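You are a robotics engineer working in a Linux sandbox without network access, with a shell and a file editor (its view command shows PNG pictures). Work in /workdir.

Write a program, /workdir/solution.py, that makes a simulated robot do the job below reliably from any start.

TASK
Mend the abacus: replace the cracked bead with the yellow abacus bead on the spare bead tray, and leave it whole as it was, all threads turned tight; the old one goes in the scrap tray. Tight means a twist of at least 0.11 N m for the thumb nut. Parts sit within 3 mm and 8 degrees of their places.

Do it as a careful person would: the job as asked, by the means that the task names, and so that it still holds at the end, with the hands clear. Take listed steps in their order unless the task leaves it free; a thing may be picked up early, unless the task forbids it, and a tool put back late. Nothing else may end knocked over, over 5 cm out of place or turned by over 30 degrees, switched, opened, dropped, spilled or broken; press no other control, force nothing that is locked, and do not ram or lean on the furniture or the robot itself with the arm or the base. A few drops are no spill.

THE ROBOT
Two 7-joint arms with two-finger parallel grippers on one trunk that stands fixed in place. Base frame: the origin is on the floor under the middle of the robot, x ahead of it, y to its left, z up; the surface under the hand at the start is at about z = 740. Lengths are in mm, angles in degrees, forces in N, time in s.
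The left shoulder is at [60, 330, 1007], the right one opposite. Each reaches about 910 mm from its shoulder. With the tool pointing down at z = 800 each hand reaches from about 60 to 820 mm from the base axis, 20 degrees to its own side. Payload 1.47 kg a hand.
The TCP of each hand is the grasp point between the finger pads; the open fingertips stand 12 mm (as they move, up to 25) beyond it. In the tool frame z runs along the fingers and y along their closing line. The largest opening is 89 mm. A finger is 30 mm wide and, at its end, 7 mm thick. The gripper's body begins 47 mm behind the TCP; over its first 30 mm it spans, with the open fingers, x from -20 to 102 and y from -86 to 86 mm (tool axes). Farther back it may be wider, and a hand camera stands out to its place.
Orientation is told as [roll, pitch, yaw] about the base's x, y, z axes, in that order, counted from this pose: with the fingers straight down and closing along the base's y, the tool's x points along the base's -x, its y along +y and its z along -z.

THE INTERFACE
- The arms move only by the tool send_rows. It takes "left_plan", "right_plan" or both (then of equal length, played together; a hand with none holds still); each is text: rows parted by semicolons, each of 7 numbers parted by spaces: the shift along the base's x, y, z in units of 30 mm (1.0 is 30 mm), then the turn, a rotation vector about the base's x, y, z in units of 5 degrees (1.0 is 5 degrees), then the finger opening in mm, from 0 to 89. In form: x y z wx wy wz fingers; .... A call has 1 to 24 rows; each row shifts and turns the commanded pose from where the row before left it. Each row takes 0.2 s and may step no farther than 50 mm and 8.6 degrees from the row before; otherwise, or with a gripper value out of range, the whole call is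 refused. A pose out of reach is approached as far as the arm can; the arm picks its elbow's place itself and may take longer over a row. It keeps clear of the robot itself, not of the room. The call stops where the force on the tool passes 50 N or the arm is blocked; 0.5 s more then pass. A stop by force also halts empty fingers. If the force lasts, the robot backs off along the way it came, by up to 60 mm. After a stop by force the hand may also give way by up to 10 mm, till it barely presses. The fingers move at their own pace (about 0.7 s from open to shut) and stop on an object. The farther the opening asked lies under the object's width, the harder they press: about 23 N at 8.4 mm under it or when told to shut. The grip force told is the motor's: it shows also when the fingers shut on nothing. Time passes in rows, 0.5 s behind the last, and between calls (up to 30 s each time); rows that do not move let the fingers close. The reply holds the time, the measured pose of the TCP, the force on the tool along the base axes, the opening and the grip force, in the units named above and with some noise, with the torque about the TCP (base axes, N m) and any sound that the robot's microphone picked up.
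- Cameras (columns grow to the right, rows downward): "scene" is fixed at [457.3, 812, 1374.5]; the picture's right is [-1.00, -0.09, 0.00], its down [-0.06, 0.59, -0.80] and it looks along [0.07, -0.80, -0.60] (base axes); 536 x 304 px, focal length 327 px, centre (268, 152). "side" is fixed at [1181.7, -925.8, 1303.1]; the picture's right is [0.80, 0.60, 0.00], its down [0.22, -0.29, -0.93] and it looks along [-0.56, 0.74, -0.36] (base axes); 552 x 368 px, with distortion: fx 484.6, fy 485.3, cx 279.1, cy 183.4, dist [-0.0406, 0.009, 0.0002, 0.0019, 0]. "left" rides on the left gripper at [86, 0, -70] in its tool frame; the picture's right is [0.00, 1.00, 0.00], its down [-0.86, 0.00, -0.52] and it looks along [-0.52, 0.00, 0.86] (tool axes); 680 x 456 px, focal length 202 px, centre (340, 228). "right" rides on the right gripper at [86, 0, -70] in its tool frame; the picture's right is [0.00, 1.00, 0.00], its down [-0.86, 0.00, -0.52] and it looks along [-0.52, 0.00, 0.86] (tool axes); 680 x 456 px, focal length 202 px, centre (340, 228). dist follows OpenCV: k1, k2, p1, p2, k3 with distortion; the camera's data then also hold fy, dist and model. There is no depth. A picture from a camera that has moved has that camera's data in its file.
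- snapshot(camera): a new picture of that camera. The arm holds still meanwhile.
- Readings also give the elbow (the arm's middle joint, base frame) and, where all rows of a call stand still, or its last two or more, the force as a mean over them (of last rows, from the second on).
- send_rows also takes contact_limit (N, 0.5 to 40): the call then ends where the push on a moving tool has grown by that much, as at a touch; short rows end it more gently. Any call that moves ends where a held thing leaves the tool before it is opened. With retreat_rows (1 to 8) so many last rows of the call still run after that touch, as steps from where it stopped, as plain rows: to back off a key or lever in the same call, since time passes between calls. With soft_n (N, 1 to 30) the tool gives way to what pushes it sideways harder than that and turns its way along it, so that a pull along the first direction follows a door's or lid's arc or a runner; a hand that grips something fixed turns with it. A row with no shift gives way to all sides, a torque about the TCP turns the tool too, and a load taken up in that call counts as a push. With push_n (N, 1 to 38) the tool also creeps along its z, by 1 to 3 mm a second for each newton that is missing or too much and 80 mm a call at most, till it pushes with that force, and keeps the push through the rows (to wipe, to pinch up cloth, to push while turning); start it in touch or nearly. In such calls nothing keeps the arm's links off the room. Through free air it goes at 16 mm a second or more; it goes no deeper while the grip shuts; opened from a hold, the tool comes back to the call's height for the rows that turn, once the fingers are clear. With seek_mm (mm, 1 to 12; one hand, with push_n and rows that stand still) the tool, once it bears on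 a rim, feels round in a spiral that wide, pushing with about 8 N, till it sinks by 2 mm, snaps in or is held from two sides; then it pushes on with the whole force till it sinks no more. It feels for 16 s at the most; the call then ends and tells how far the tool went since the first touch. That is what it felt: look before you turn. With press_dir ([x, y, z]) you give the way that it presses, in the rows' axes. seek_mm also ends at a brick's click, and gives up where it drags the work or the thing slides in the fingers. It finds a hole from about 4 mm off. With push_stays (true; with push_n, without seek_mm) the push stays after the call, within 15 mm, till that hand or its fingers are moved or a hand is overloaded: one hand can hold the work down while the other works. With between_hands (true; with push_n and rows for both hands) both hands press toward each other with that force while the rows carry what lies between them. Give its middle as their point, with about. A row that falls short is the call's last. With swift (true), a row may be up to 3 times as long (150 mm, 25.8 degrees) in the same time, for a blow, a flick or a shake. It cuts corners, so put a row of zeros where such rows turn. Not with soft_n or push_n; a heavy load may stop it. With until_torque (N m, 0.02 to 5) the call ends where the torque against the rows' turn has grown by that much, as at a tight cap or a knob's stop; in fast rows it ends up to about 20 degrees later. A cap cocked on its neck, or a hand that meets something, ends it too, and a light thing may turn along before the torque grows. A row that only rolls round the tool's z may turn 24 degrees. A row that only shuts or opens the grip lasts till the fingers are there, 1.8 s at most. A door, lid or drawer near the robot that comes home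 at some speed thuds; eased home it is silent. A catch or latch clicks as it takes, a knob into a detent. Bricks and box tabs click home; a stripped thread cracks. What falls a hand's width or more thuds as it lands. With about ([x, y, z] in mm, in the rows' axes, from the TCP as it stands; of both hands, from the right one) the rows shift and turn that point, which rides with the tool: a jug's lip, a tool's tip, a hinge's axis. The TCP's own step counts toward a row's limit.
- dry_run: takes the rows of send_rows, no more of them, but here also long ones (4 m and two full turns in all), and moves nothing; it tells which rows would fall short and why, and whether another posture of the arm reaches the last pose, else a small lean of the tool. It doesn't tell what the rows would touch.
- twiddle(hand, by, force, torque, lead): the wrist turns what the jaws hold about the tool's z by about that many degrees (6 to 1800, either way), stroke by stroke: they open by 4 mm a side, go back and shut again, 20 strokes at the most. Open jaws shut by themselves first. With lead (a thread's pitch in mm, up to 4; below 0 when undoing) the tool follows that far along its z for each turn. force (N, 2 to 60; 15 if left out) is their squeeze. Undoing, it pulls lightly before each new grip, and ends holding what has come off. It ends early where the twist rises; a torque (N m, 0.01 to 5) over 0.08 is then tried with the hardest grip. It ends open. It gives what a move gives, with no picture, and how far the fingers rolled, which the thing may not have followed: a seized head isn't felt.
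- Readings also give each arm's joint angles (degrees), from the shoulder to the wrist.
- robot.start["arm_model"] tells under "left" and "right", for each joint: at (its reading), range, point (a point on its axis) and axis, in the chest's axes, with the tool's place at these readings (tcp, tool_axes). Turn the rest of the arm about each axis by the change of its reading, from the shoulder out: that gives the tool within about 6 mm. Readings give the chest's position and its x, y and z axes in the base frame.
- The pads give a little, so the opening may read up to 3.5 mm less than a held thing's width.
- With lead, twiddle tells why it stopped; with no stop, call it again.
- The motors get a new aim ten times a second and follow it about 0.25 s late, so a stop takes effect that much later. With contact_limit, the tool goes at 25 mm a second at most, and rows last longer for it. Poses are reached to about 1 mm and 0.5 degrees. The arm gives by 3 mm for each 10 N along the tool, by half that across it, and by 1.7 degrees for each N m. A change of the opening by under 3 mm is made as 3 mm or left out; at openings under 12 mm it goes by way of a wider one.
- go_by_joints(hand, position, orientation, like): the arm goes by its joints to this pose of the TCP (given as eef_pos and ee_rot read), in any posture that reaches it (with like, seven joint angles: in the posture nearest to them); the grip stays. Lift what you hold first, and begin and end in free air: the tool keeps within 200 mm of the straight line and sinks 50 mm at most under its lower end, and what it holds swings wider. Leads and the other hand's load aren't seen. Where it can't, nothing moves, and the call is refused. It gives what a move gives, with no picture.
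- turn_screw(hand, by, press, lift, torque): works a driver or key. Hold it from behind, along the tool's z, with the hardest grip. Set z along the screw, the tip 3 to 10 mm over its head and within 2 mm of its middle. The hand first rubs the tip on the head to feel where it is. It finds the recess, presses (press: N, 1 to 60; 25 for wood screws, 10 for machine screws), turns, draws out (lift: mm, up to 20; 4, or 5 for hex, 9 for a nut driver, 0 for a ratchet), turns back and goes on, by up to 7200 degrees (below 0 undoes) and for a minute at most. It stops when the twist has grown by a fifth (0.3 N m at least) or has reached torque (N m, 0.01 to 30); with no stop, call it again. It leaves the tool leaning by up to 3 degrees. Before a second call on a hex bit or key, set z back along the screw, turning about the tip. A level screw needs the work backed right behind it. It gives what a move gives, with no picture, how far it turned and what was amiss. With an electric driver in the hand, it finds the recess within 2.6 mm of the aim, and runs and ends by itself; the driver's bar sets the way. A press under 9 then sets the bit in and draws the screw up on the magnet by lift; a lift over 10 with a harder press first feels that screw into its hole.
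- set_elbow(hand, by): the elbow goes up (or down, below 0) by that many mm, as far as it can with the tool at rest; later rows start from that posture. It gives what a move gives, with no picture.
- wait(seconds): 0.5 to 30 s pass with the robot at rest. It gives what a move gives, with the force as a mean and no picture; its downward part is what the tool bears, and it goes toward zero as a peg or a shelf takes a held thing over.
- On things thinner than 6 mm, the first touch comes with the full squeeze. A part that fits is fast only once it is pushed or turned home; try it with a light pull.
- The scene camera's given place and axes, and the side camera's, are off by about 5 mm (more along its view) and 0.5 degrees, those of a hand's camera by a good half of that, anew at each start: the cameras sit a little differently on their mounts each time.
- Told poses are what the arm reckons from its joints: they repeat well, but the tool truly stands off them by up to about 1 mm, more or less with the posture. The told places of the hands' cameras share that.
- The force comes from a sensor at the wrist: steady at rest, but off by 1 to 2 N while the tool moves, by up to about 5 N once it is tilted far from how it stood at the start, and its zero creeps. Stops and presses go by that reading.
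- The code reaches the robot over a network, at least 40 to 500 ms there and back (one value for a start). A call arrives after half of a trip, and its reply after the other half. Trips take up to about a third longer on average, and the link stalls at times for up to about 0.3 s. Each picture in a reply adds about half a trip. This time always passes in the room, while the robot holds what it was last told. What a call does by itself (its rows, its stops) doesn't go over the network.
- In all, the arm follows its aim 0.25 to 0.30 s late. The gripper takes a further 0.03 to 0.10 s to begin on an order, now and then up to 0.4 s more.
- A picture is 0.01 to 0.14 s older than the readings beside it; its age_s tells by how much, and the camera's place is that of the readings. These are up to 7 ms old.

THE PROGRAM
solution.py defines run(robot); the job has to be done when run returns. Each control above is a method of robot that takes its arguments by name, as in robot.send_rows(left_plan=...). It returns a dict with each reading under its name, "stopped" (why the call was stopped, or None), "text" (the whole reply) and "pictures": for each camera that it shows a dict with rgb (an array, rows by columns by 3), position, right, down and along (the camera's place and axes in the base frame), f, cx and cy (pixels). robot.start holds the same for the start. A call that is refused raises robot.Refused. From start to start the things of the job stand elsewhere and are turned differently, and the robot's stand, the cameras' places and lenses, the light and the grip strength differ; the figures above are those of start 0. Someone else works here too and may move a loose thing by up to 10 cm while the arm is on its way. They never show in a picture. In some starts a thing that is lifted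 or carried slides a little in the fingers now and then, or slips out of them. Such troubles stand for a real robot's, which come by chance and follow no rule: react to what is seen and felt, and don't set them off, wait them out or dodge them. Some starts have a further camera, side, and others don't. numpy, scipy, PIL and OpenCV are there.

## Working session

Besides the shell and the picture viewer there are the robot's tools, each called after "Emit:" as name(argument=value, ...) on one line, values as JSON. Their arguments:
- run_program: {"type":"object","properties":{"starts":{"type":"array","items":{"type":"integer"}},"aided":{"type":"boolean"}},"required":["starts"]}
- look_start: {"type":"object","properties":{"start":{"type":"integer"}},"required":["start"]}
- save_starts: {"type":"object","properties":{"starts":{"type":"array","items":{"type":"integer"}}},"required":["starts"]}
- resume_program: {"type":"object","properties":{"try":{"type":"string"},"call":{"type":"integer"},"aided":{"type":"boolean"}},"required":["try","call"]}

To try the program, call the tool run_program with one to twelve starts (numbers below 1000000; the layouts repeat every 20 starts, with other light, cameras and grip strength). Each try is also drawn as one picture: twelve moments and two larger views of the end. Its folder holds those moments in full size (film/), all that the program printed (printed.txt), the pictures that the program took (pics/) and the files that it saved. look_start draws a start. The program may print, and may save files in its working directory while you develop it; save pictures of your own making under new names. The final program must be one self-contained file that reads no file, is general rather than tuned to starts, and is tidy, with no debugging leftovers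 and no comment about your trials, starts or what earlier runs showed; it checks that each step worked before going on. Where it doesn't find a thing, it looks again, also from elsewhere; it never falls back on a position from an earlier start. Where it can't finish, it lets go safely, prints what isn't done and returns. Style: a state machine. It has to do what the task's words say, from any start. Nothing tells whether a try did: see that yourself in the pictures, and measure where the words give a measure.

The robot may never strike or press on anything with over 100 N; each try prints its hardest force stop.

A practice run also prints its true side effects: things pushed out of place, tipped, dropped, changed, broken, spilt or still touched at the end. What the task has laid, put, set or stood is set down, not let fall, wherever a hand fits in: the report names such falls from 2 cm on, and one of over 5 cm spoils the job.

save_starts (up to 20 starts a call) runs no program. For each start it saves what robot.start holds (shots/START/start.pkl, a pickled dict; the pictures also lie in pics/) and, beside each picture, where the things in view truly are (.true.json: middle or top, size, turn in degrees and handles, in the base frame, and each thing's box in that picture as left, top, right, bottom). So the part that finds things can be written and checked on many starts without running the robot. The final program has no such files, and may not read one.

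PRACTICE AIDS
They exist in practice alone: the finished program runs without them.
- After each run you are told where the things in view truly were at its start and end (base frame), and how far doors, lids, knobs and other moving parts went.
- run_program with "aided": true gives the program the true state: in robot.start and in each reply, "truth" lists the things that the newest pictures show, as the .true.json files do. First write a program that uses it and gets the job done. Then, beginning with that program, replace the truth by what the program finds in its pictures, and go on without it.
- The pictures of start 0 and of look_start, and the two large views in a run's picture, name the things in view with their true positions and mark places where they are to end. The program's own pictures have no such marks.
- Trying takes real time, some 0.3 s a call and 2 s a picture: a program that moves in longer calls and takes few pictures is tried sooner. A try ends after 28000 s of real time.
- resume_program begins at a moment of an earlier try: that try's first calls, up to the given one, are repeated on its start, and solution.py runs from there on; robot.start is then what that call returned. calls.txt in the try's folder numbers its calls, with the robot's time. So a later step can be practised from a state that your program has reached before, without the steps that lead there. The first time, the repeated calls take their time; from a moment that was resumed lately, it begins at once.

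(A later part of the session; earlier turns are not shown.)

View /workdir/v/a.png

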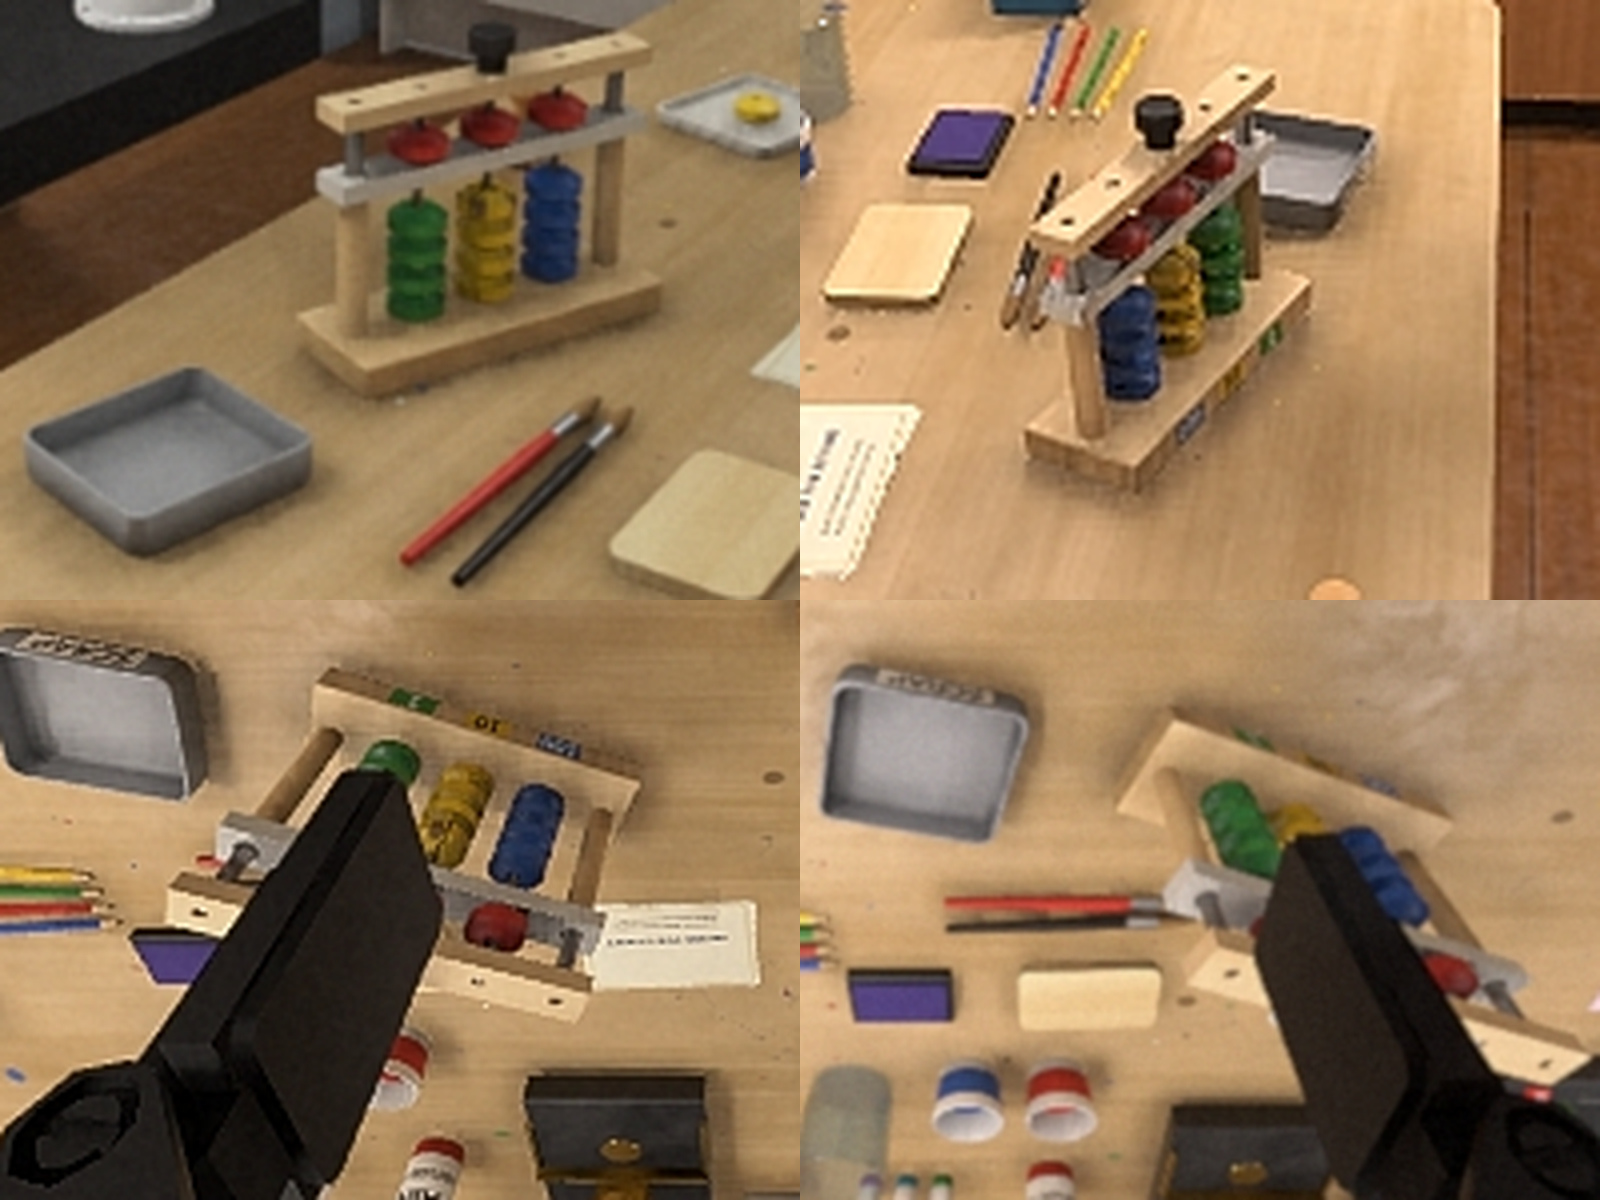

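```bash
cd /workdir; python3 -c "
from PIL import Image
for c,nm in [('scene','a'),('side','b')]:
    W=Image.new('RGB',(552*4,368*5))
    for s in range(20):
        W.paste(Image.open(f'shots/{s}/pics/000_{c}.png'),((s%4)*552,(s//4)*368))
    W.save(f'v/{nm}.png')
"
cat > solution.py <<'E'
def run(robot):
    for t in robot.start.get("truth", []):
        print(t)
    print([m for m in dir(robot) if not m.startswith('_')])
E
```

```text
(no output)
```

View /workdir/v/a.png

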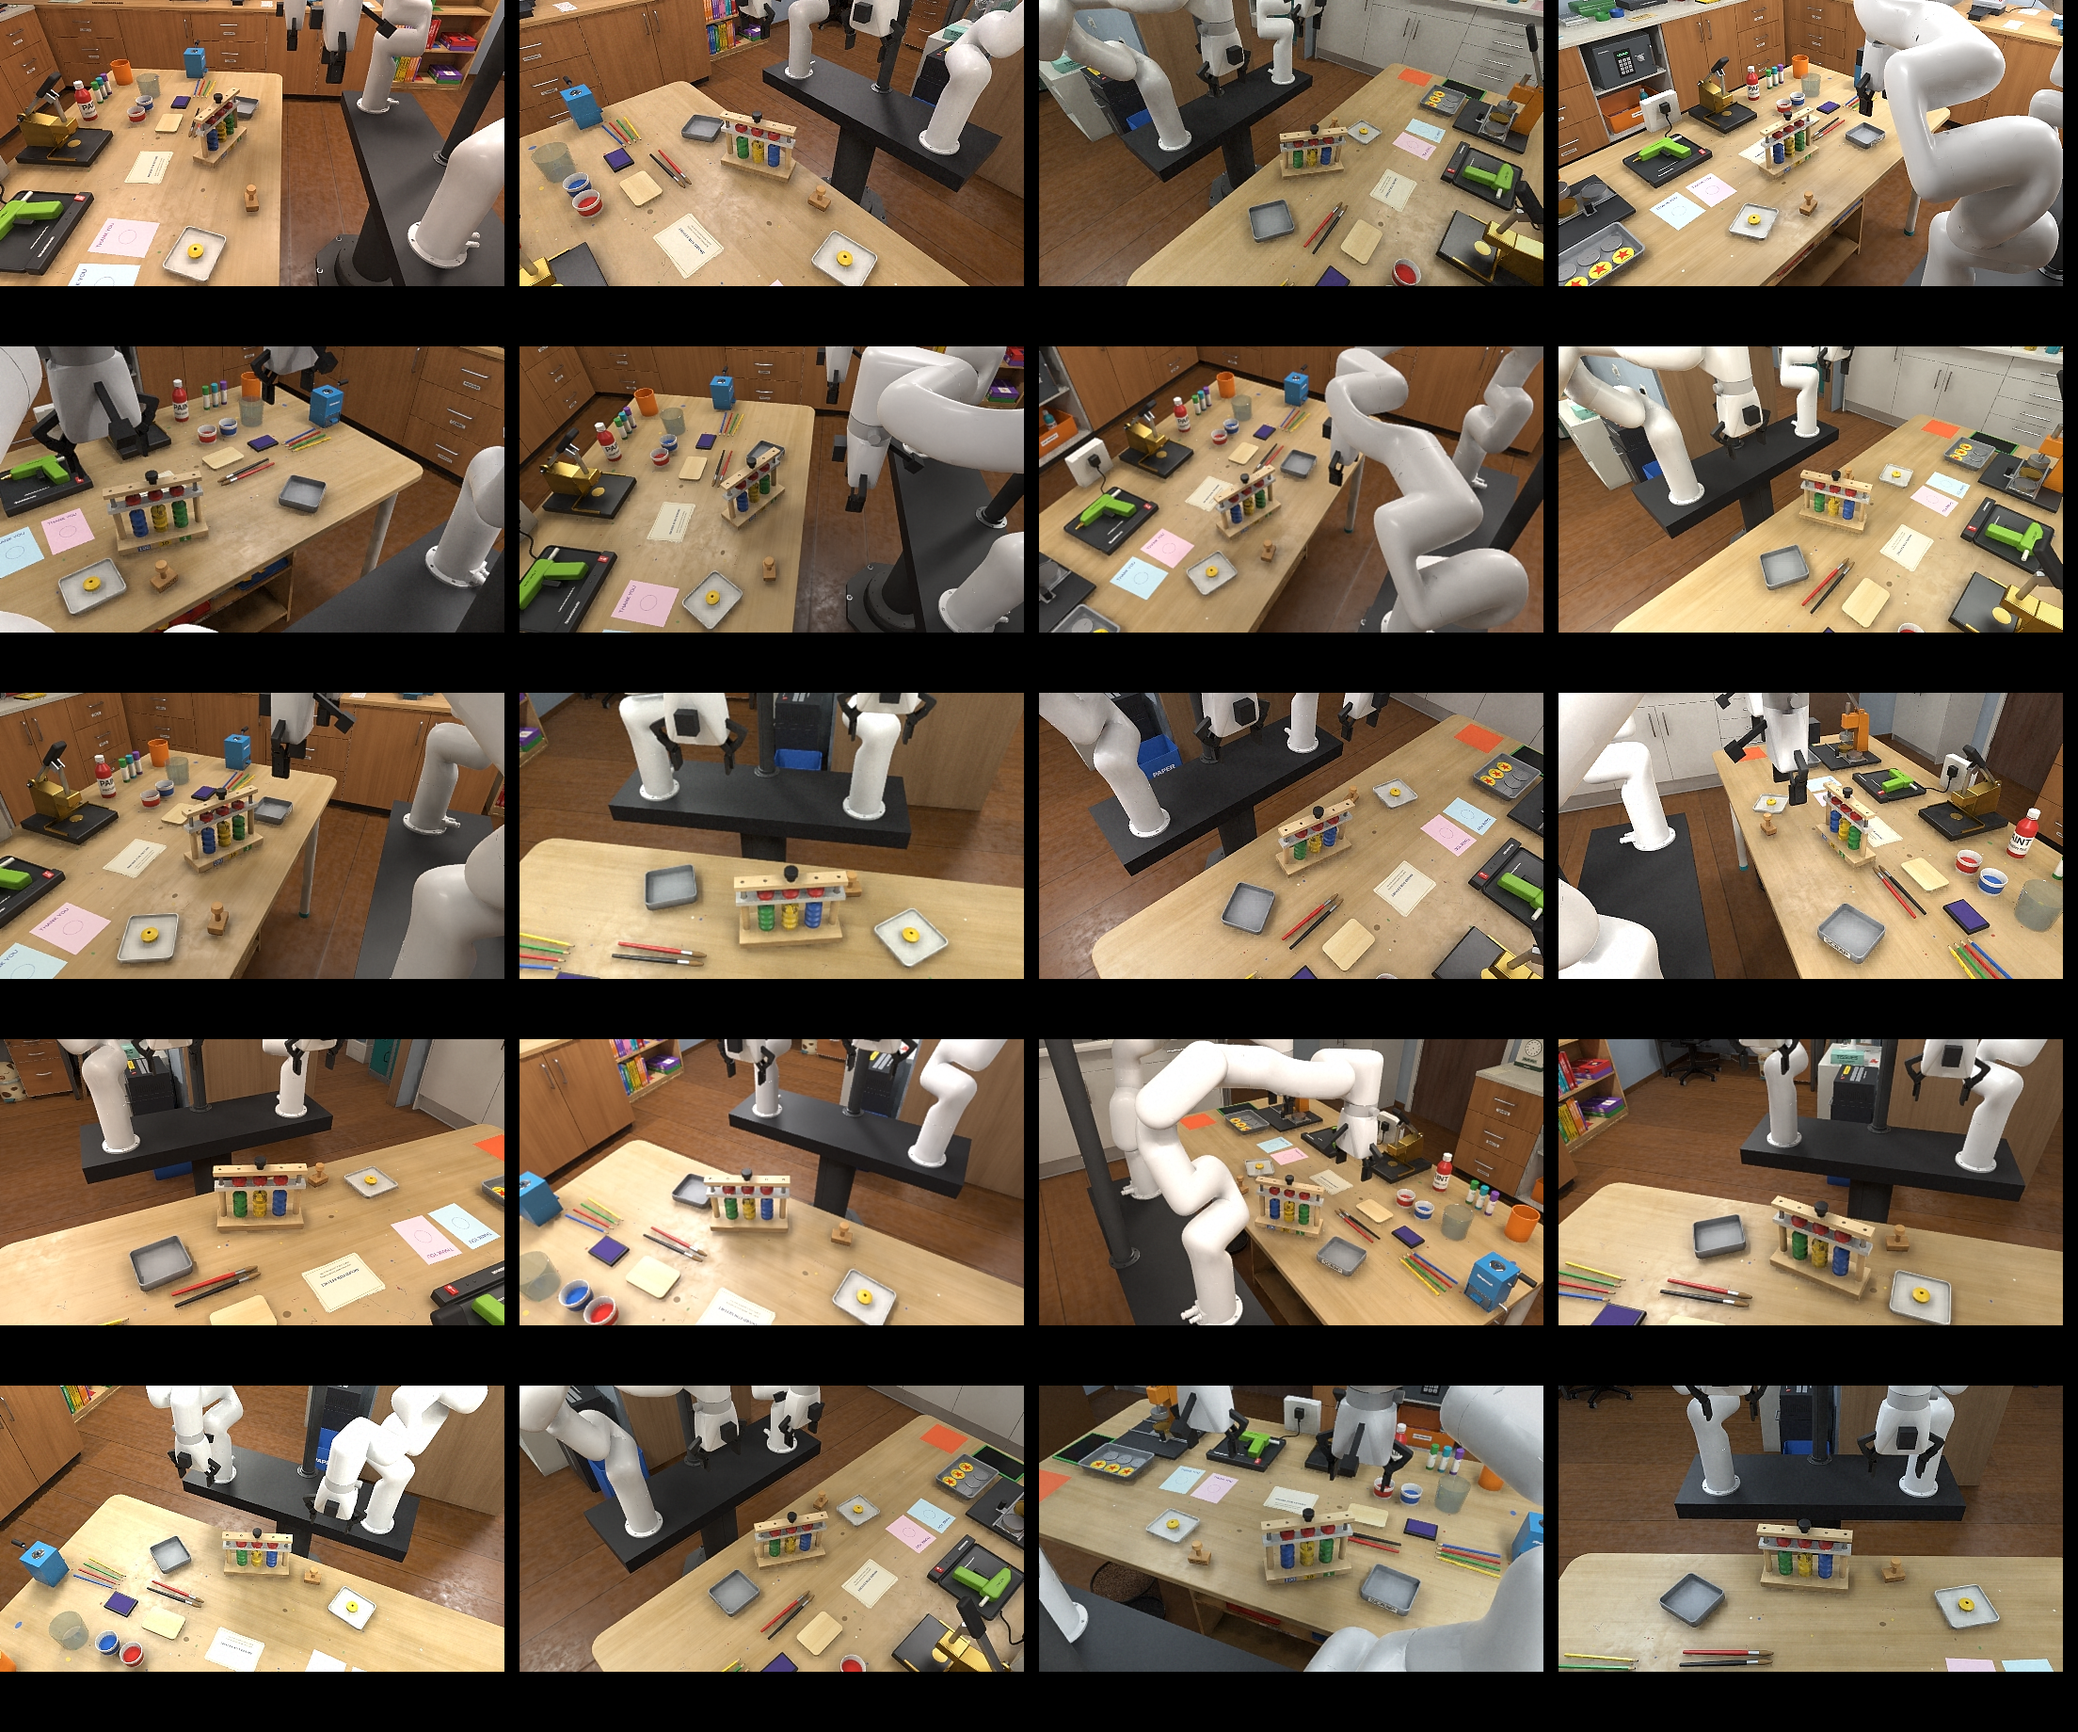

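Emit:
run_program(starts=[0], aided=true)

```text
start 0: the program ran to its end; ended at 0 s after 0 calls; force stops 0; side effects: none; picture: runs/002_start0/film.png
truly, at the start (base frame, mm): abacus base middle [633.0, -12.0, 830.0], turned -112.0 degrees; blue abacus bead middle [652.0, 34.0, 773.0], turned -112.0 degrees; blue abacus bead middle [652.0, 34.0, 791.0], turned -112.0 degrees; blue abacus bead middle [652.0, 34.0, 809.0], turned -112.0 degrees; blue abacus bead middle [652.0, 34.0, 827.0], turned -112.0 degrees; yellow abacus bead middle [633.0, -12.0, 773.0], turned -112.0 degrees; yellow abacus bead middle [633.0, -12.0, 791.0], turned -112.0 degrees; yellow abacus bead middle [633.0, -12.0, 809.0], turned -112.0 degrees; yellow abacus bead middle [624.0, 404.0, 753.0], turned -104.0 degrees; green abacus bead middle [614.0, -58.0, 773.0], turned -112.0 degrees; green abacus bead middle [614.0, -58.0, 791.0], turned -112.0 degrees; green abacus bead middle [614.0, -58.0, 809.0], turned -112.0 degrees; green abacus bead middle [614.0, -58.0, 827.0], turned -112.0 degrees; abacus beam middle [633.0, -12.0, 860.0], turned -112.0 degrees; red abacus bead middle [652.0, 34.0, 875.0], turned -112.0 degrees; red abacus bead middle [633.0, -12.0, 875.0], turned -112.0 degrees
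truly, at the end (base frame, mm): abacus base middle [633.0, -12.0, 830.0], turned -112.0 degrees; blue abacus bead middle [652.0, 34.0, 773.0], turned -112.0 degrees; blue abacus bead middle [652.0, 34.0, 791.0], turned -112.0 degrees; blue abacus bead middle [652.0, 34.0, 809.0], turned -112.0 degrees; blue abacus bead middle [652.0, 34.0, 827.0], turned -112.0 degrees; yellow abacus bead middle [633.0, -12.0, 773.0], turned -112.0 degrees; yellow abacus bead middle [633.0, -12.0, 791.0], turned -112.0 degrees; yellow abacus bead middle [633.0, -12.0, 809.0], turned -112.0 degrees; yellow abacus bead middle [624.0, 404.0, 753.0], turned -104.0 degrees; green abacus bead middle [614.0, -58.0, 773.0], turned -112.0 degrees; green abacus bead middle [614.0, -58.0, 791.0], turned -112.0 degrees; green abacus bead middle [614.0, -58.0, 809.0], turned -112.0 degrees; green abacus bead middle [614.0, -58.0, 827.0], turned -112.0 degrees; abacus beam middle [633.0, -12.0, 860.0], turned -112.0 degrees; red abacus bead middle [652.0, 34.0, 875.0], turned -112.0 degrees; red abacus bead middle [633.0, -12.0, 875.0], turned -112.0 degrees
{'name': 'abacus base', 'centre': [633.0, -12.0, 830.0], 'size': [220.0, 80.0, 181.0], 'yaw': -112.0, 'tilt': 0, 'foot_top_z': [740.0, 921.0]}
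{'name': 'blue abacus bead', 'centre': [652.0, 34.0, 773.0], 'size': [36.0, 34.0, 18.0], 'yaw': -112.0, 'tilt': 0, 'foot_top_z': [764.0, 782.0]}
{'name': 'blue abacus bead', 'centre': [652.0, 34.0, 791.0], 'size': [36.0, 34.0, 18.0], 'yaw': -112.0, 'tilt': 0, 'foot_top_z': [782.0, 800.0]}
{'name': 'blue abacus bead', 'centre': [652.0, 34.0, 809.0], 'size': [36.0, 34.0, 18.0], 'yaw': -112.0, 'tilt': 0, 'foot_top_z': [800.0, 818.0]}
{'name': 'blue abacus bead', 'centre': [652.0, 34.0, 827.0], 'size': [36.0, 34.0, 18.0], 'yaw': -112.0, 'tilt': 0, 'foot_top_z': [818.0, 836.0]}
{'name': 'yellow abacus bead', 'centre': [633.0, -12.0, 773.0], 'size': [36.0, 34.0, 18.0], 'yaw': -112.0, 'tilt': 0, 'foot_top_z': [764.0, 782.0]}
{'name': 'yellow abacus bead', 'centre': [633.0, -12.0, 791.0], 'size': [36.0, 34.0, 18.0], 'yaw': -112.0, 'tilt': 0, 'foot_top_z': [782.0, 800.0]}
{'name': 'yellow abacus bead', 'centre': [633.0, -12.0, 809.0], 'size': [36.0, 34.0, 18.0], 'yaw': -112.0, 'tilt': 0, 'foot_top_z': [800.0, 818.0]}
{'name': 'yellow abacus bead', 'centre': [624.0, 404.0, 753.0], 'size': [36.0, 34.0, 18.0], 'yaw': -104.0, 'tilt': 0, 'foot_top_z': [744.0, 762.0]}
{'name': 'green abacus bead', 'centre': [614.0, -58.0, 773.0], 'size': [36.0, 34.0, 18.0], 'yaw': -112.0, 'tilt': 0, 'foot_top_z': [764.0, 782.0]}
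{'name': 'green abacus bead', 'centre': [614.0, -58.0, 791.0], 'size': [36.0, 34.0, 18.0], 'yaw': -112.0, 'tilt': 0, 'foot_top_z': [782.0, 800.0]}
{'name': 'green abacus bead', 'centre': [614.0, -58.0, 809.0], 'size': [36.0, 34.0, 18.0], 'yaw': -112.0, 'tilt': 0, 'foot_top_z': [800.0, 818.0]}
{'name': 'green abacus bead', 'centre': [614.0, -58.0, 827.0], 'size': [36.0, 34.0, 18.0], 'yaw': -112.0, 'tilt': 0, 'foot_top_z': [818.0, 836.0]}
{'name': 'abacus beam', 'centre': [633.0, -12.0, 860.0], 'size': [220.0, 28.0, 12.0], 'yaw': -112.0, 'tilt': 0, 'foot_top_z': [854.0, 866.0]}
{'name': 'red abacus bead', 'centre': [652.0, 34.0, 875.0], 'size': [36.0, 34.0, 18.0], 'yaw': -112.0, 'tilt': 0, 'foot_top_z': [866.0, 884.0]}
{'name': 'red abacus bead', 'centre': [633.0, -12.0, 875.0], 'size': [36.0, 34.0, 18.0], 'yaw': -112.0, 'tilt': 0, 'foot_top_z': [866.0, 884.0]}
['Refused', 'start']
```

```bash
cd /workdir; cat > lib0.py <<'E'
import numpy as np, pickle
from scipy.spatial.transform import Rotation as Rot
R0=np.diag([-1.,1,-1])
def rpy2R(r): return Rot.from_euler('xyz',r,degrees=True).as_matrix()@R0
def R2rpy(R): return Rot.from_matrix(R@R0).as_euler('xyz',degrees=True)
def toolR(yaw,tilt=0.):
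    # tilt>0: fingers point forward (along heading yaw)
    return Rot.from_euler('z',yaw,degrees=True).as_matrix()@Rot.from_euler('y',-tilt,degrees=True).as_matrix()@R0
class Bot:
    def __init__(s,robot):
        s.r=robot; s.last=robot.start; s.grip={h:89 if robot.start[h+'_finger_gap']>85 else robot.start[h+'_finger_gap'] for h in('left','right')}; s.shots=[]
    def pose(s,h): return np.array(s.last[h+'_eef_pos'],float), rpy2R(s.last[h+'_ee_rot'])
    def call(s,name,**k):
        r=getattr(s.r,name)(**k)
        s.last={**s.last,**r}
        return r
    def show(s,h,tag=''):
        l=s.last
        print(tag,'t',l['clock'],'p',l[h+'_eef_pos'],'r',l[h+'_ee_rot'],'F',l[h+'_contact_force'],'T',l[h+'_wrist_torque'],'gap',l[h+'_finger_gap'],l[h+'_finger_force'],'stop',l['stopped'])
    def rows(s,h,p,R,grip,step,rstep):
        p0,Ra=s.pose(h)
        d=np.array(p,float)-p0; w=Rot.from_matrix(R@Ra.T).as_rotvec(degrees=True)
        n=int(max(1,np.ceil(np.linalg.norm(d)/step),np.ceil(np.linalg.norm(w)/rstep)))
        return [' '.join('%.4f'%v for v in [*(d/n/30),*(w/n/5),grip])]*n
    def move(s,h,p,R=None,grip=None,step=40,rstep=8,**k):
        if R is None: R=s.pose(h)[1]
        if grip is not None: s.grip[h]=grip
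        rows=s.rows(h,p,R,s.grip[h],step,rstep)
        while rows:
            r=s.call('send_rows',**{h+'_plan':';'.join(rows[:24])},**k); rows=rows[24:]
            if r['stopped']: print('STOP',r['stopped']); break
        return r
    def still(s,h,grip=None,n=1,**k):
        if grip is not None: s.grip[h]=grip
        return s.call('send_rows',**{h+'_plan':';'.join(['0 0 0 0 0 0 %g'%s.grip[h]]*n)},**k)
    def snap(s,cam,tag=''):
        r=s.call('snapshot',camera=cam); p=r['pictures'][cam]
        s.shots.append(dict(tag=tag,cam=cam,pic=p,read={k:v for k,v in s.last.items() if k not in('pictures','arm_model')}))
        return p
    def save(s): pickle.dump(s.shots,open('shots.pkl','wb'))
E
cat > mk.sh <<'E'
cat lib0.py $1 > solution.py
E
cat > e1.py <<'E'
def run(robot):
    b=Bot(robot)
    T=robot.start['truth']
    ab=[t for t in T if t['name']=='abacus base'][0]
    c=np.array(ab['centre']); yaw=ab['yaw']+90
    f=np.array([np.cos(np.radians(yaw)),np.sin(np.radians(yaw)),0]); l=np.array([-f[1],f[0],0])
    b.move('left',[344,300,1117])
    h='right'
    r=b.move(h,[c[0],c[1],1050],toolR(yaw)); print(r['text']); print(r.keys(), r['pictures'].keys())
    b.snap(h,'top1050')
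    b.move(h,[c[0],c[1],965],toolR(yaw)); b.show(h); b.snap(h,'top965')
    b.move(h,np.array([c[0],c[1],965])-f*70,toolR(yaw,20)); b.show(h); b.snap(h,'t20')
    b.move(h,np.array([c[0],c[1],920])-f*60,toolR(yaw,45)); b.show(h); b.snap(h,'t45')
    b.move(h,np.array([c[0],c[1],860])-f*55,toolR(yaw,50)); b.show(h); b.snap(h,'t50')
    print(b.last['text'])
    for t in b.last.get('truth',[]): print(t)
    b.snap('side'); b.snap('scene')
    b.move(h,np.array([c[0],c[1],1000])-f*70,toolR(yaw,20)); b.show(h)
    b.save()
E
sh mk.sh e1.py
```

```text
(no output)
```

Emit:
run_program(starts=[0], aided=true)

```text
start 0: the program ran to its end; ended at 14 s after 14 calls; force stops 0; side effects: none; picture: runs/003_start0/film.png
truly, at the start (base frame, mm): abacus base middle [633.0, -12.0, 830.0], turned -112.0 degrees; blue abacus bead middle [652.0, 34.0, 773.0], turned -112.0 degrees; blue abacus bead middle [652.0, 34.0, 791.0], turned -112.0 degrees; blue abacus bead middle [652.0, 34.0, 809.0], turned -112.0 degrees; blue abacus bead middle [652.0, 34.0, 827.0], turned -112.0 degrees; yellow abacus bead middle [633.0, -12.0, 773.0], turned -112.0 degrees; yellow abacus bead middle [633.0, -12.0, 791.0], turned -112.0 degrees; yellow abacus bead middle [633.0, -12.0, 809.0], turned -112.0 degrees; yellow abacus bead middle [624.0, 404.0, 753.0], turned -104.0 degrees; green abacus bead middle [614.0, -58.0, 773.0], turned -112.0 degrees; green abacus bead middle [614.0, -58.0, 791.0], turned -112.0 degrees; green abacus bead middle [614.0, -58.0, 809.0], turned -112.0 degrees; green abacus bead middle [614.0, -58.0, 827.0], turned -112.0 degrees; abacus beam middle [633.0, -12.0, 860.0], turned -112.0 degrees; red abacus bead middle [652.0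, 34.0, 875.0], turned -112.0 degrees; red abacus bead middle [633.0, -12.0, 875.0], turned -112.0 degrees
truly, at the end (base frame, mm): abacus base middle [633.0, -12.0, 830.0], turned -112.0 degrees; blue abacus bead middle [652.0, 34.0, 773.0], turned -112.0 degrees; blue abacus bead middle [652.0, 34.0, 791.0], turned -112.0 degrees; blue abacus bead middle [652.0, 34.0, 809.0], turned -112.0 degrees; blue abacus bead middle [652.0, 34.0, 827.0], turned -112.0 degrees; yellow abacus bead middle [633.0, -12.0, 773.0], turned -112.0 degrees; yellow abacus bead middle [633.0, -12.0, 791.0], turned -112.0 degrees; yellow abacus bead middle [633.0, -12.0, 809.0], turned -112.0 degrees; yellow abacus bead middle [624.0, 404.0, 753.0], turned -104.0 degrees; green abacus bead middle [614.0, -58.0, 773.0], turned -112.0 degrees; green abacus bead middle [614.0, -58.0, 791.0], turned -112.0 degrees; green abacus bead middle [614.0, -58.0, 809.0], turned -112.0 degrees; green abacus bead middle [614.0, -58.0, 827.0], turned -112.0 degrees; abacus beam middle [633.0, -12.0, 860.0], turned -112.0 degrees; red abacus bead middle [652.0, 34.0, 875.0], turned -112.0 degrees; red abacus bead middle [633.0, -12.0, 875.0], turned -112.0 degrees
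T [0.0, 0.03, 0.01] gap 88.8 0.0 stop None
taken
{'name': 'abacus base', 'centre': [633.0, -12.0, 830.0], 'size': [220.0, 80.0, 181.0], 'yaw': -112.0, 'tilt': 0, 'foot_top_z': [740.0, 921.0]}
{'name': 'blue abacus bead', 'centre': [652.0, 34.0, 773.0], 'size': [36.0, 34.0, 18.0], 'yaw': -112.0, 'tilt': 0, 'foot_top_z': [764.0, 782.0]}
{'name': 'blue abacus bead', 'centre': [652.0, 34.0, 791.0], 'size': [36.0, 34.0, 18.0], 'yaw': -112.0, 'tilt': 0, 'foot_top_z': [782.0, 800.0]}
{'name': 'blue abacus bead', 'centre': [652.0, 34.0, 809.0], 'size': [36.0, 34.0, 18.0], 'yaw': -112.0, 'tilt': 0, 'foot_top_z': [800.0, 818.0]}
{'name': 'blue abacus bead', 'centre': [652.0, 34.0, 827.0], 'size': [36.0, 34.0, 18.0], 'yaw': -112.0, 'tilt': 0, 'foot_top_z': [818.0, 836.0]}
{'name': 'yellow abacus bead', 'centre': [633.0, -12.0, 773.0], 'size': [36.0, 34.0, 18.0], 'yaw': -112.0, 'tilt': 0, 'foot_top_z': [764.0, 782.0]}
{'name': 'yellow abacus bead', 'centre': [633.0, -12.0, 791.0], 'size': [36.0, 34.0, 18.0], 'yaw': -112.0, 'tilt': 0, 'foot_top_z': [782.0, 800.0]}
{'name': 'yellow abacus bead', 'centre': [633.0, -12.0, 809.0], 'size': [36.0, 34.0, 18.0], 'yaw': -112.0, 'tilt': 0, 'foot_top_z': [800.0, 818.0]}
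{'name': 'yellow abacus bead', 'centre': [624.0, 404.0, 753.0], 'size': [36.0, 34.0, 18.0], 'yaw': -104.0, 'tilt': 0, 'foot_top_z': [744.0, 762.0]}
{'name': 'green abacus bead', 'centre': [614.0, -58.0, 773.0], 'size': [36.0, 34.0, 18.0], 'yaw': -112.0, 'tilt': 0, 'foot_top_z': [764.0, 782.0]}
{'name': 'green abacus bead', 'centre': [614.0, -58.0, 791.0], 'size': [36.0, 34.0, 18.0], 'yaw': -112.0, 'tilt': 0, 'foot_top_z': [782.0, 800.0]}
{'name': 'green abacus bead', 'centre': [614.0, -58.0, 809.0], 'size': [36.0, 34.0, 18.0], 'yaw': -112.0, 'tilt': 0, 'foot_top_z': [800.0, 818.0]}
{'name': 'green abacus bead', 'centre': [614.0, -58.0, 827.0], 'size': [36.0, 34.0, 18.0], 'yaw': -112.0, 'tilt': 0, 'foot_top_z': [818.0, 836.0]}
{'name': 'abacus beam', 'centre': [633.0, -12.0, 860.0], 'size': [220.0, 28.0, 12.0], 'yaw': -112.0, 'tilt': 0, 'foot_top_z': [854.0, 866.0]}
{'name': 'red abacus bead', 'centre': [652.0, 34.0, 875.0], 'size': [36.0, 34.0, 18.0], 'yaw': -112.0, 'tilt': 0, 'foot_top_z': [866.0, 884.0]}
{'name': 'red abacus bead', 'centre': [633.0, -12.0, 875.0], 'size': [36.0, 34.0, 18.0], 'yaw': -112.0, 'tilt': 0, 'foot_top_z': [866.0, 884.0]}
 t 14.3 p [567.6, 15.7, 999.0] r [0.2, -20.1, -22.0] F [0.2, -0.2, -0.1] T [0.02, 0.03, 0.01] gap 88.8 0.1 stop None
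```

```bash
cd /workdir; ls -R runs/003_start0 | head -60; cat runs/003_start0/calls.txt; head -60 runs/003_start0/printed.txt | cut -c1-400
```

```text
runs/003_start0:
calls.txt
film
film.png
pics
printed.txt
shots.pkl
solution.py

runs/003_start0/film:
00_0s.png
01_0s.png
02_6s.png
03_6s.png
04_6s.png
05_11s.png
06_11s.png
07_12s.png
08_12s.png
09_12s.png
10_14s.png
11_14s.png

runs/003_start0/pics:
000_left.json
000_left.png
000_right.json
000_right.png
000_scene.json
000_scene.png
000_side.json
000_side.png
003_right.json
003_right.png
006_right.json
006_right.png
008_right.json
008_right.png
010_right.json
010_right.png
013_right.json
013_right.png
014_side.json
014_side.png
015_scene.json
015_scene.png
1 1.3 s send_rows
2 3.8 s send_rows
3 4.0 s snapshot
4 5.6 s send_rows
5 5.8 s snapshot
6 7.4 s send_rows
7 7.6 s snapshot
8 9.4 s send_rows
9 9.7 s snapshot
10 11.0 s send_rows
11 11.2 s snapshot
12 11.6 s snapshot
13 11.9 s snapshot
14 14.3 s send_rows
clock: 3.8
left_eef_pos: [343.9, 299.4, 1117.0]
left_ee_rot: [0.1, 0.0, 0.0]
left_contact_force: [-0.1, 0.0, 0.1]
left_wrist_torque: [0.0, 0.0, 0.0]
left_finger_gap: 88.8
left_finger_force: 0.0
left_joint angles: [46.7, -41.7, -24.7, 123.3, -16.2, 95.5, -153.8]
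left_elbow: [-33.0, 461.0, 1258.0]
right_eef_pos: [632.8, -12.4, 1049.7]
right_ee_rot: [-0.2, -0.1, -22.2]
right_contact_force: [-0.7, 0.1, -0.3]
right_wrist_torque: [-0.01, -0.1, 0.0]
right_finger_gap: 88.8
right_finger_force: 0.1
right_joint angles: [39.7, 55.0, -46.3, 25.9, 37.7, 105.7, -137.3]
right_elbow: [285.1, -192.9, 1146.1]
right joints allow a turn about the tool's z of: [310.0, -40.0]
chest position: [-0.2, -0.1, 1007.0]
chest axes: [[1.0, 0.0, 0.0001], [0.0, 1.0, 0.0], [-0.0001, 0.0, 1.0]]
dict_keys(['stopped', 'text', 'clock', 'left_eef_pos', 'left_ee_rot', 'left_contact_force', 'left_wrist_torque', 'left_finger_gap', 'left_finger_force', 'left_joint angles', 'left_elbow', 'right_eef_pos', 'right_ee_rot', 'right_contact_force', 'right_wrist_torque', 'right_finger_gap', 'right_finger_force', 'right_joint angles', 'right_elbow', "right joints allow a turn about the tool's z of", 'che
 t 5.6 p [633.1, -12.0, 965.3] r [0.0, 0.0, -21.7] F [0.2, 0.0, -0.3] T [0.0, 0.02, 0.01] gap 88.8 0.1 stop None
 t 7.4 p [567.4, 14.5, 965.1] r [0.3, -19.9, -22.0] F [-0.2, 0.4, -0.2] T [-0.05, -0.03, -0.01] gap 88.8 0.0 stop None
 t 9.4 p [578.0, 10.0, 920.0] r [-0.1, -45.0, -22.2] F [0.3, 0.2, -0.1] T [-0.02, 0.01, -0.02] gap 88.8 0.1 stop None
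 t 11.0 p [582.1, 8.3, 859.7] r [-0.1, -49.9, -22.0] F [0.5, -0.1, -0.2] T [0.0, 0.03, 0.01] gap 88.8 0.0 stop None
taken
{'name': 'abacus base', 'centre': [633.0, -12.0, 830.0], 'size': [220.0, 80.0, 181.0], 'yaw': -112.0, 'tilt': 0, 'foot_top_z': [740.0, 921.0]}
{'name': 'blue abacus bead', 'centre': [652.0, 34.0, 773.0], 'size': [36.0, 34.0, 18.0], 'yaw': -112.0, 'tilt': 0, 'foot_top_z': [764.0, 782.0]}
{'name': 'blue abacus bead', 'centre': [652.0, 34.0, 791.0], 'size': [36.0, 34.0, 18.0], 'yaw': -112.0, 'tilt': 0, 'foot_top_z': [782.0, 800.0]}
{'name': 'blue abacus bead', 'centre': [652.0, 34.0, 809.0], 'size': [36.0, 34.0, 18.0], 'yaw': -112.0, 'tilt': 0, 'foot_top_z': [800.0, 818.0]}
{'name': 'blue abacus bead', 'centre': [652.0, 34.0, 827.0], 'size': [36.0, 34.0, 18.0], 'yaw': -112.0, 'tilt': 0, 'foot_top_z': [818.0, 836.0]}
{'name': 'yellow abacus bead', 'centre': [633.0, -12.0, 773.0], 'size': [36.0, 34.0, 18.0], 'yaw': -112.0, 'tilt': 0, 'foot_top_z': [764.0, 782.0]}
{'name': 'yellow abacus bead', 'centre': [633.0, -12.0, 791.0], 'size': [36.0, 34.0, 18.0], 'yaw': -112.0, 'tilt': 0, 'foot_top_z': [782.0, 800.0]}
{'name': 'yellow abacus bead', 'centre': [633.0, -12.0, 809.0], 'size': [36.0, 34.0, 18.0], 'yaw': -112.0, 'tilt': 0, 'foot_top_z': [800.0, 818.0]}
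{'name': 'yellow abacus bead', 'centre': [624.0, 404.0, 753.0], 'size': [36.0, 34.0, 18.0], 'yaw': -104.0, 'tilt': 0, 'foot_top_z': [744.0, 762.0]}
{'name': 'green abacus bead', 'centre': [614.0, -58.0, 773.0], 'size': [36.0, 34.0, 18.0], 'yaw': -112.0, 'tilt': 0, 'foot_top_z': [764.0, 782.0]}
{'name': 'green abacus bead', 'centre': [614.0, -58.0, 791.0], 'size': [36.0, 34.0, 18.0], 'yaw': -112.0, 'tilt': 0, 'foot_top_z': [782.0, 800.0]}
{'name': 'green abacus bead', 'centre': [614.0, -58.0, 809.0], 'size': [36.0, 34.0, 18.0], 'yaw': -112.0, 'tilt': 0, 'foot_top_z': [800.0, 818.0]}
{'name': 'green abacus bead', 'centre': [614.0, -58.0, 827.0], 'size': [36.0, 34.0, 18.0], 'yaw': -112.0, 'tilt': 0, 'foot_top_z': [818.0, 836.0]}
{'name': 'abacus beam', 'centre': [633.0, -12.0, 860.0], 'size': [220.0, 28.0, 12.0], 'yaw': -112.0, 'tilt': 0, 'foot_top_z': [854.0, 866.0]}
{'name': 'red abacus bead', 'centre': [652.0, 34.0, 875.0], 'size': [36.0, 34.0, 18.0], 'yaw': -112.0, 'tilt': 0, 'foot_top_z': [866.0, 884.0]}
{'name': 'red abacus bead', 'centre': [633.0, -12.0, 875.0], 'size': [36.0, 34.0, 18.0], 'yaw': -112.0, 'tilt': 0, 'foot_top_z': [866.0, 884.0]}
 t 14.3 p [567.6, 15.7, 999.0] r [0.2, -20.1, -22.0] F [0.2, -0.2, -0.1] T [0.02, 0.03, 0.01] gap 88.8 0.1 stop None
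```

View /workdir/runs/003_start0/film.png

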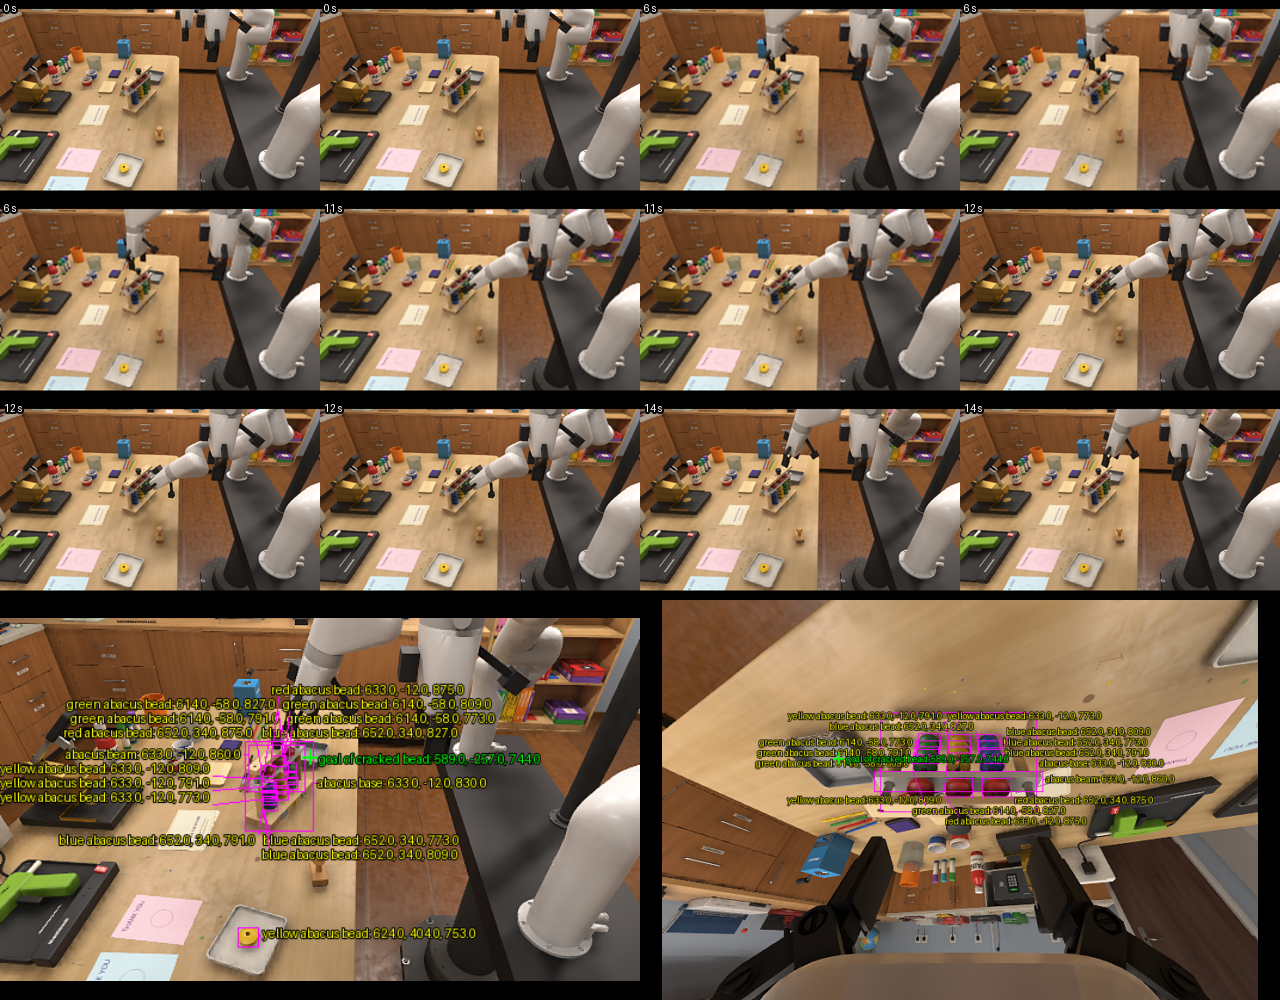

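```bash
cd /workdir; cat > mont.py <<'E'
import sys
from PIL import Image
# usage: mont.py out cols scale [l,t,r,b] files...
out=sys.argv[1]; cols=int(sys.argv[2]); sc=float(sys.argv[3]); box=None if sys.argv[4]=='-' else tuple(map(int,sys.argv[4].split(',')))
ims=[Image.open(f).convert('RGB') for f in sys.argv[5:]]
if box: ims=[i.crop(box) for i in ims]
ims=[i.resize((int(i.width*sc),int(i.height*sc)),Image.BICUBIC) for i in ims]
w=max(i.width for i in ims); h=max(i.height for i in ims)
W=Image.new('RGB',(w*cols,h*((len(ims)+cols-1)//cols)))
for k,i in enumerate(ims): W.paste(i,((k%cols)*w,(k//cols)*h))
W.save(out)
E
P=runs/003_start0/pics; python3 mont.py v/a.png 2 1.4 - $P/006_right.png $P/008_right.png $P/010_right.png $P/013_right.png; python3 mont.py v/b.png 1 3 100,120,580,400 $P/006_right.png $P/010_right.png
```

```text
(no output)
```

View /workdir/v/a.png

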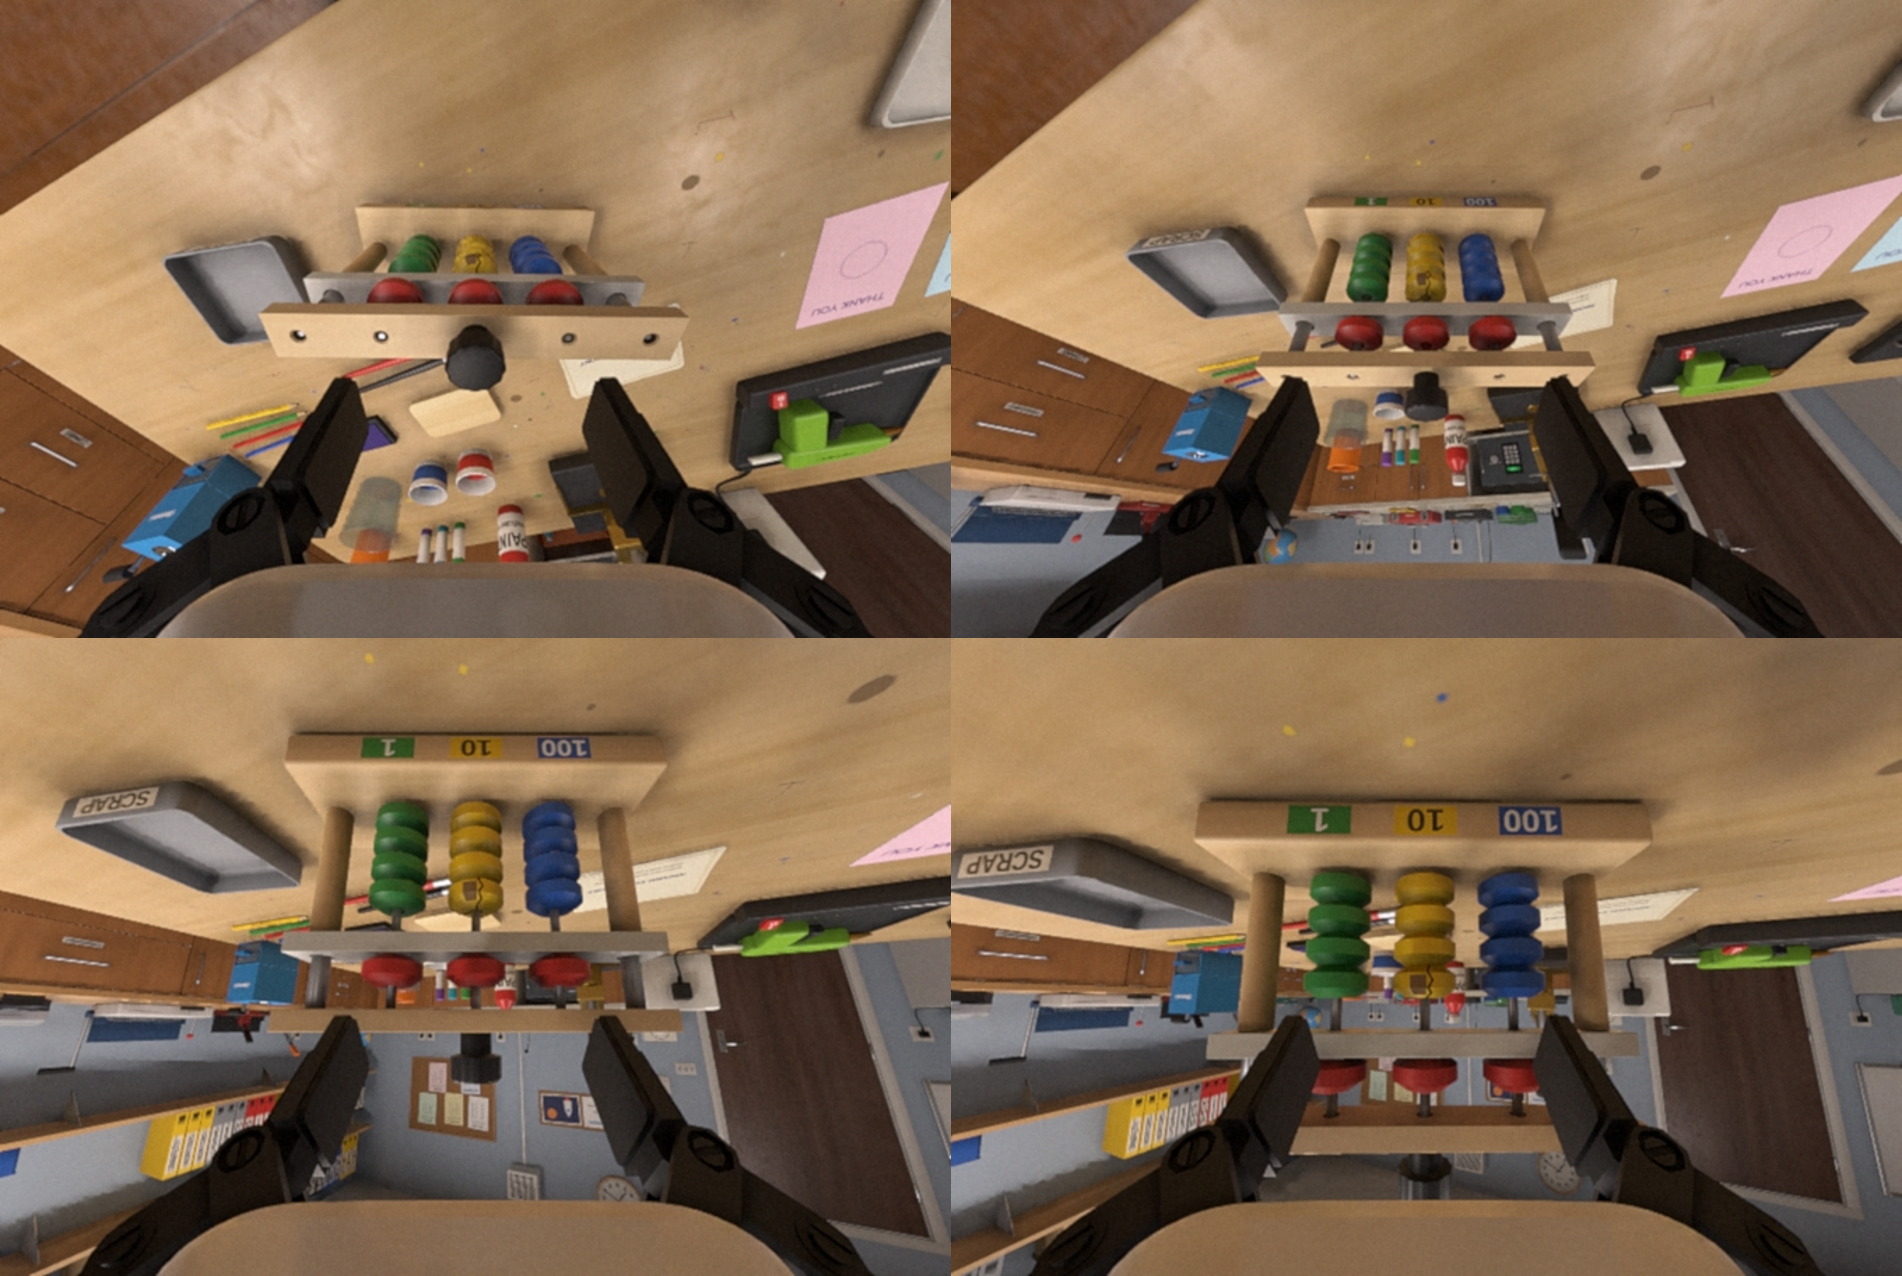

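```bash
cd /workdir; P=runs/003_start0/pics; python3 - <<'E'
from PIL import Image
P='runs/003_start0/pics/'
a=Image.open(P+'006_right.png').crop((170,130,510,300)).resize((1700,850),Image.LANCZOS).rotate(180)
b=Image.open(P+'010_right.png').crop((170,50,510,330)).resize((1700,1400),Image.LANCZOS).rotate(180)
a.save('v/a.png'); b.save('v/b.png')
E
```

```text
(no output)
```

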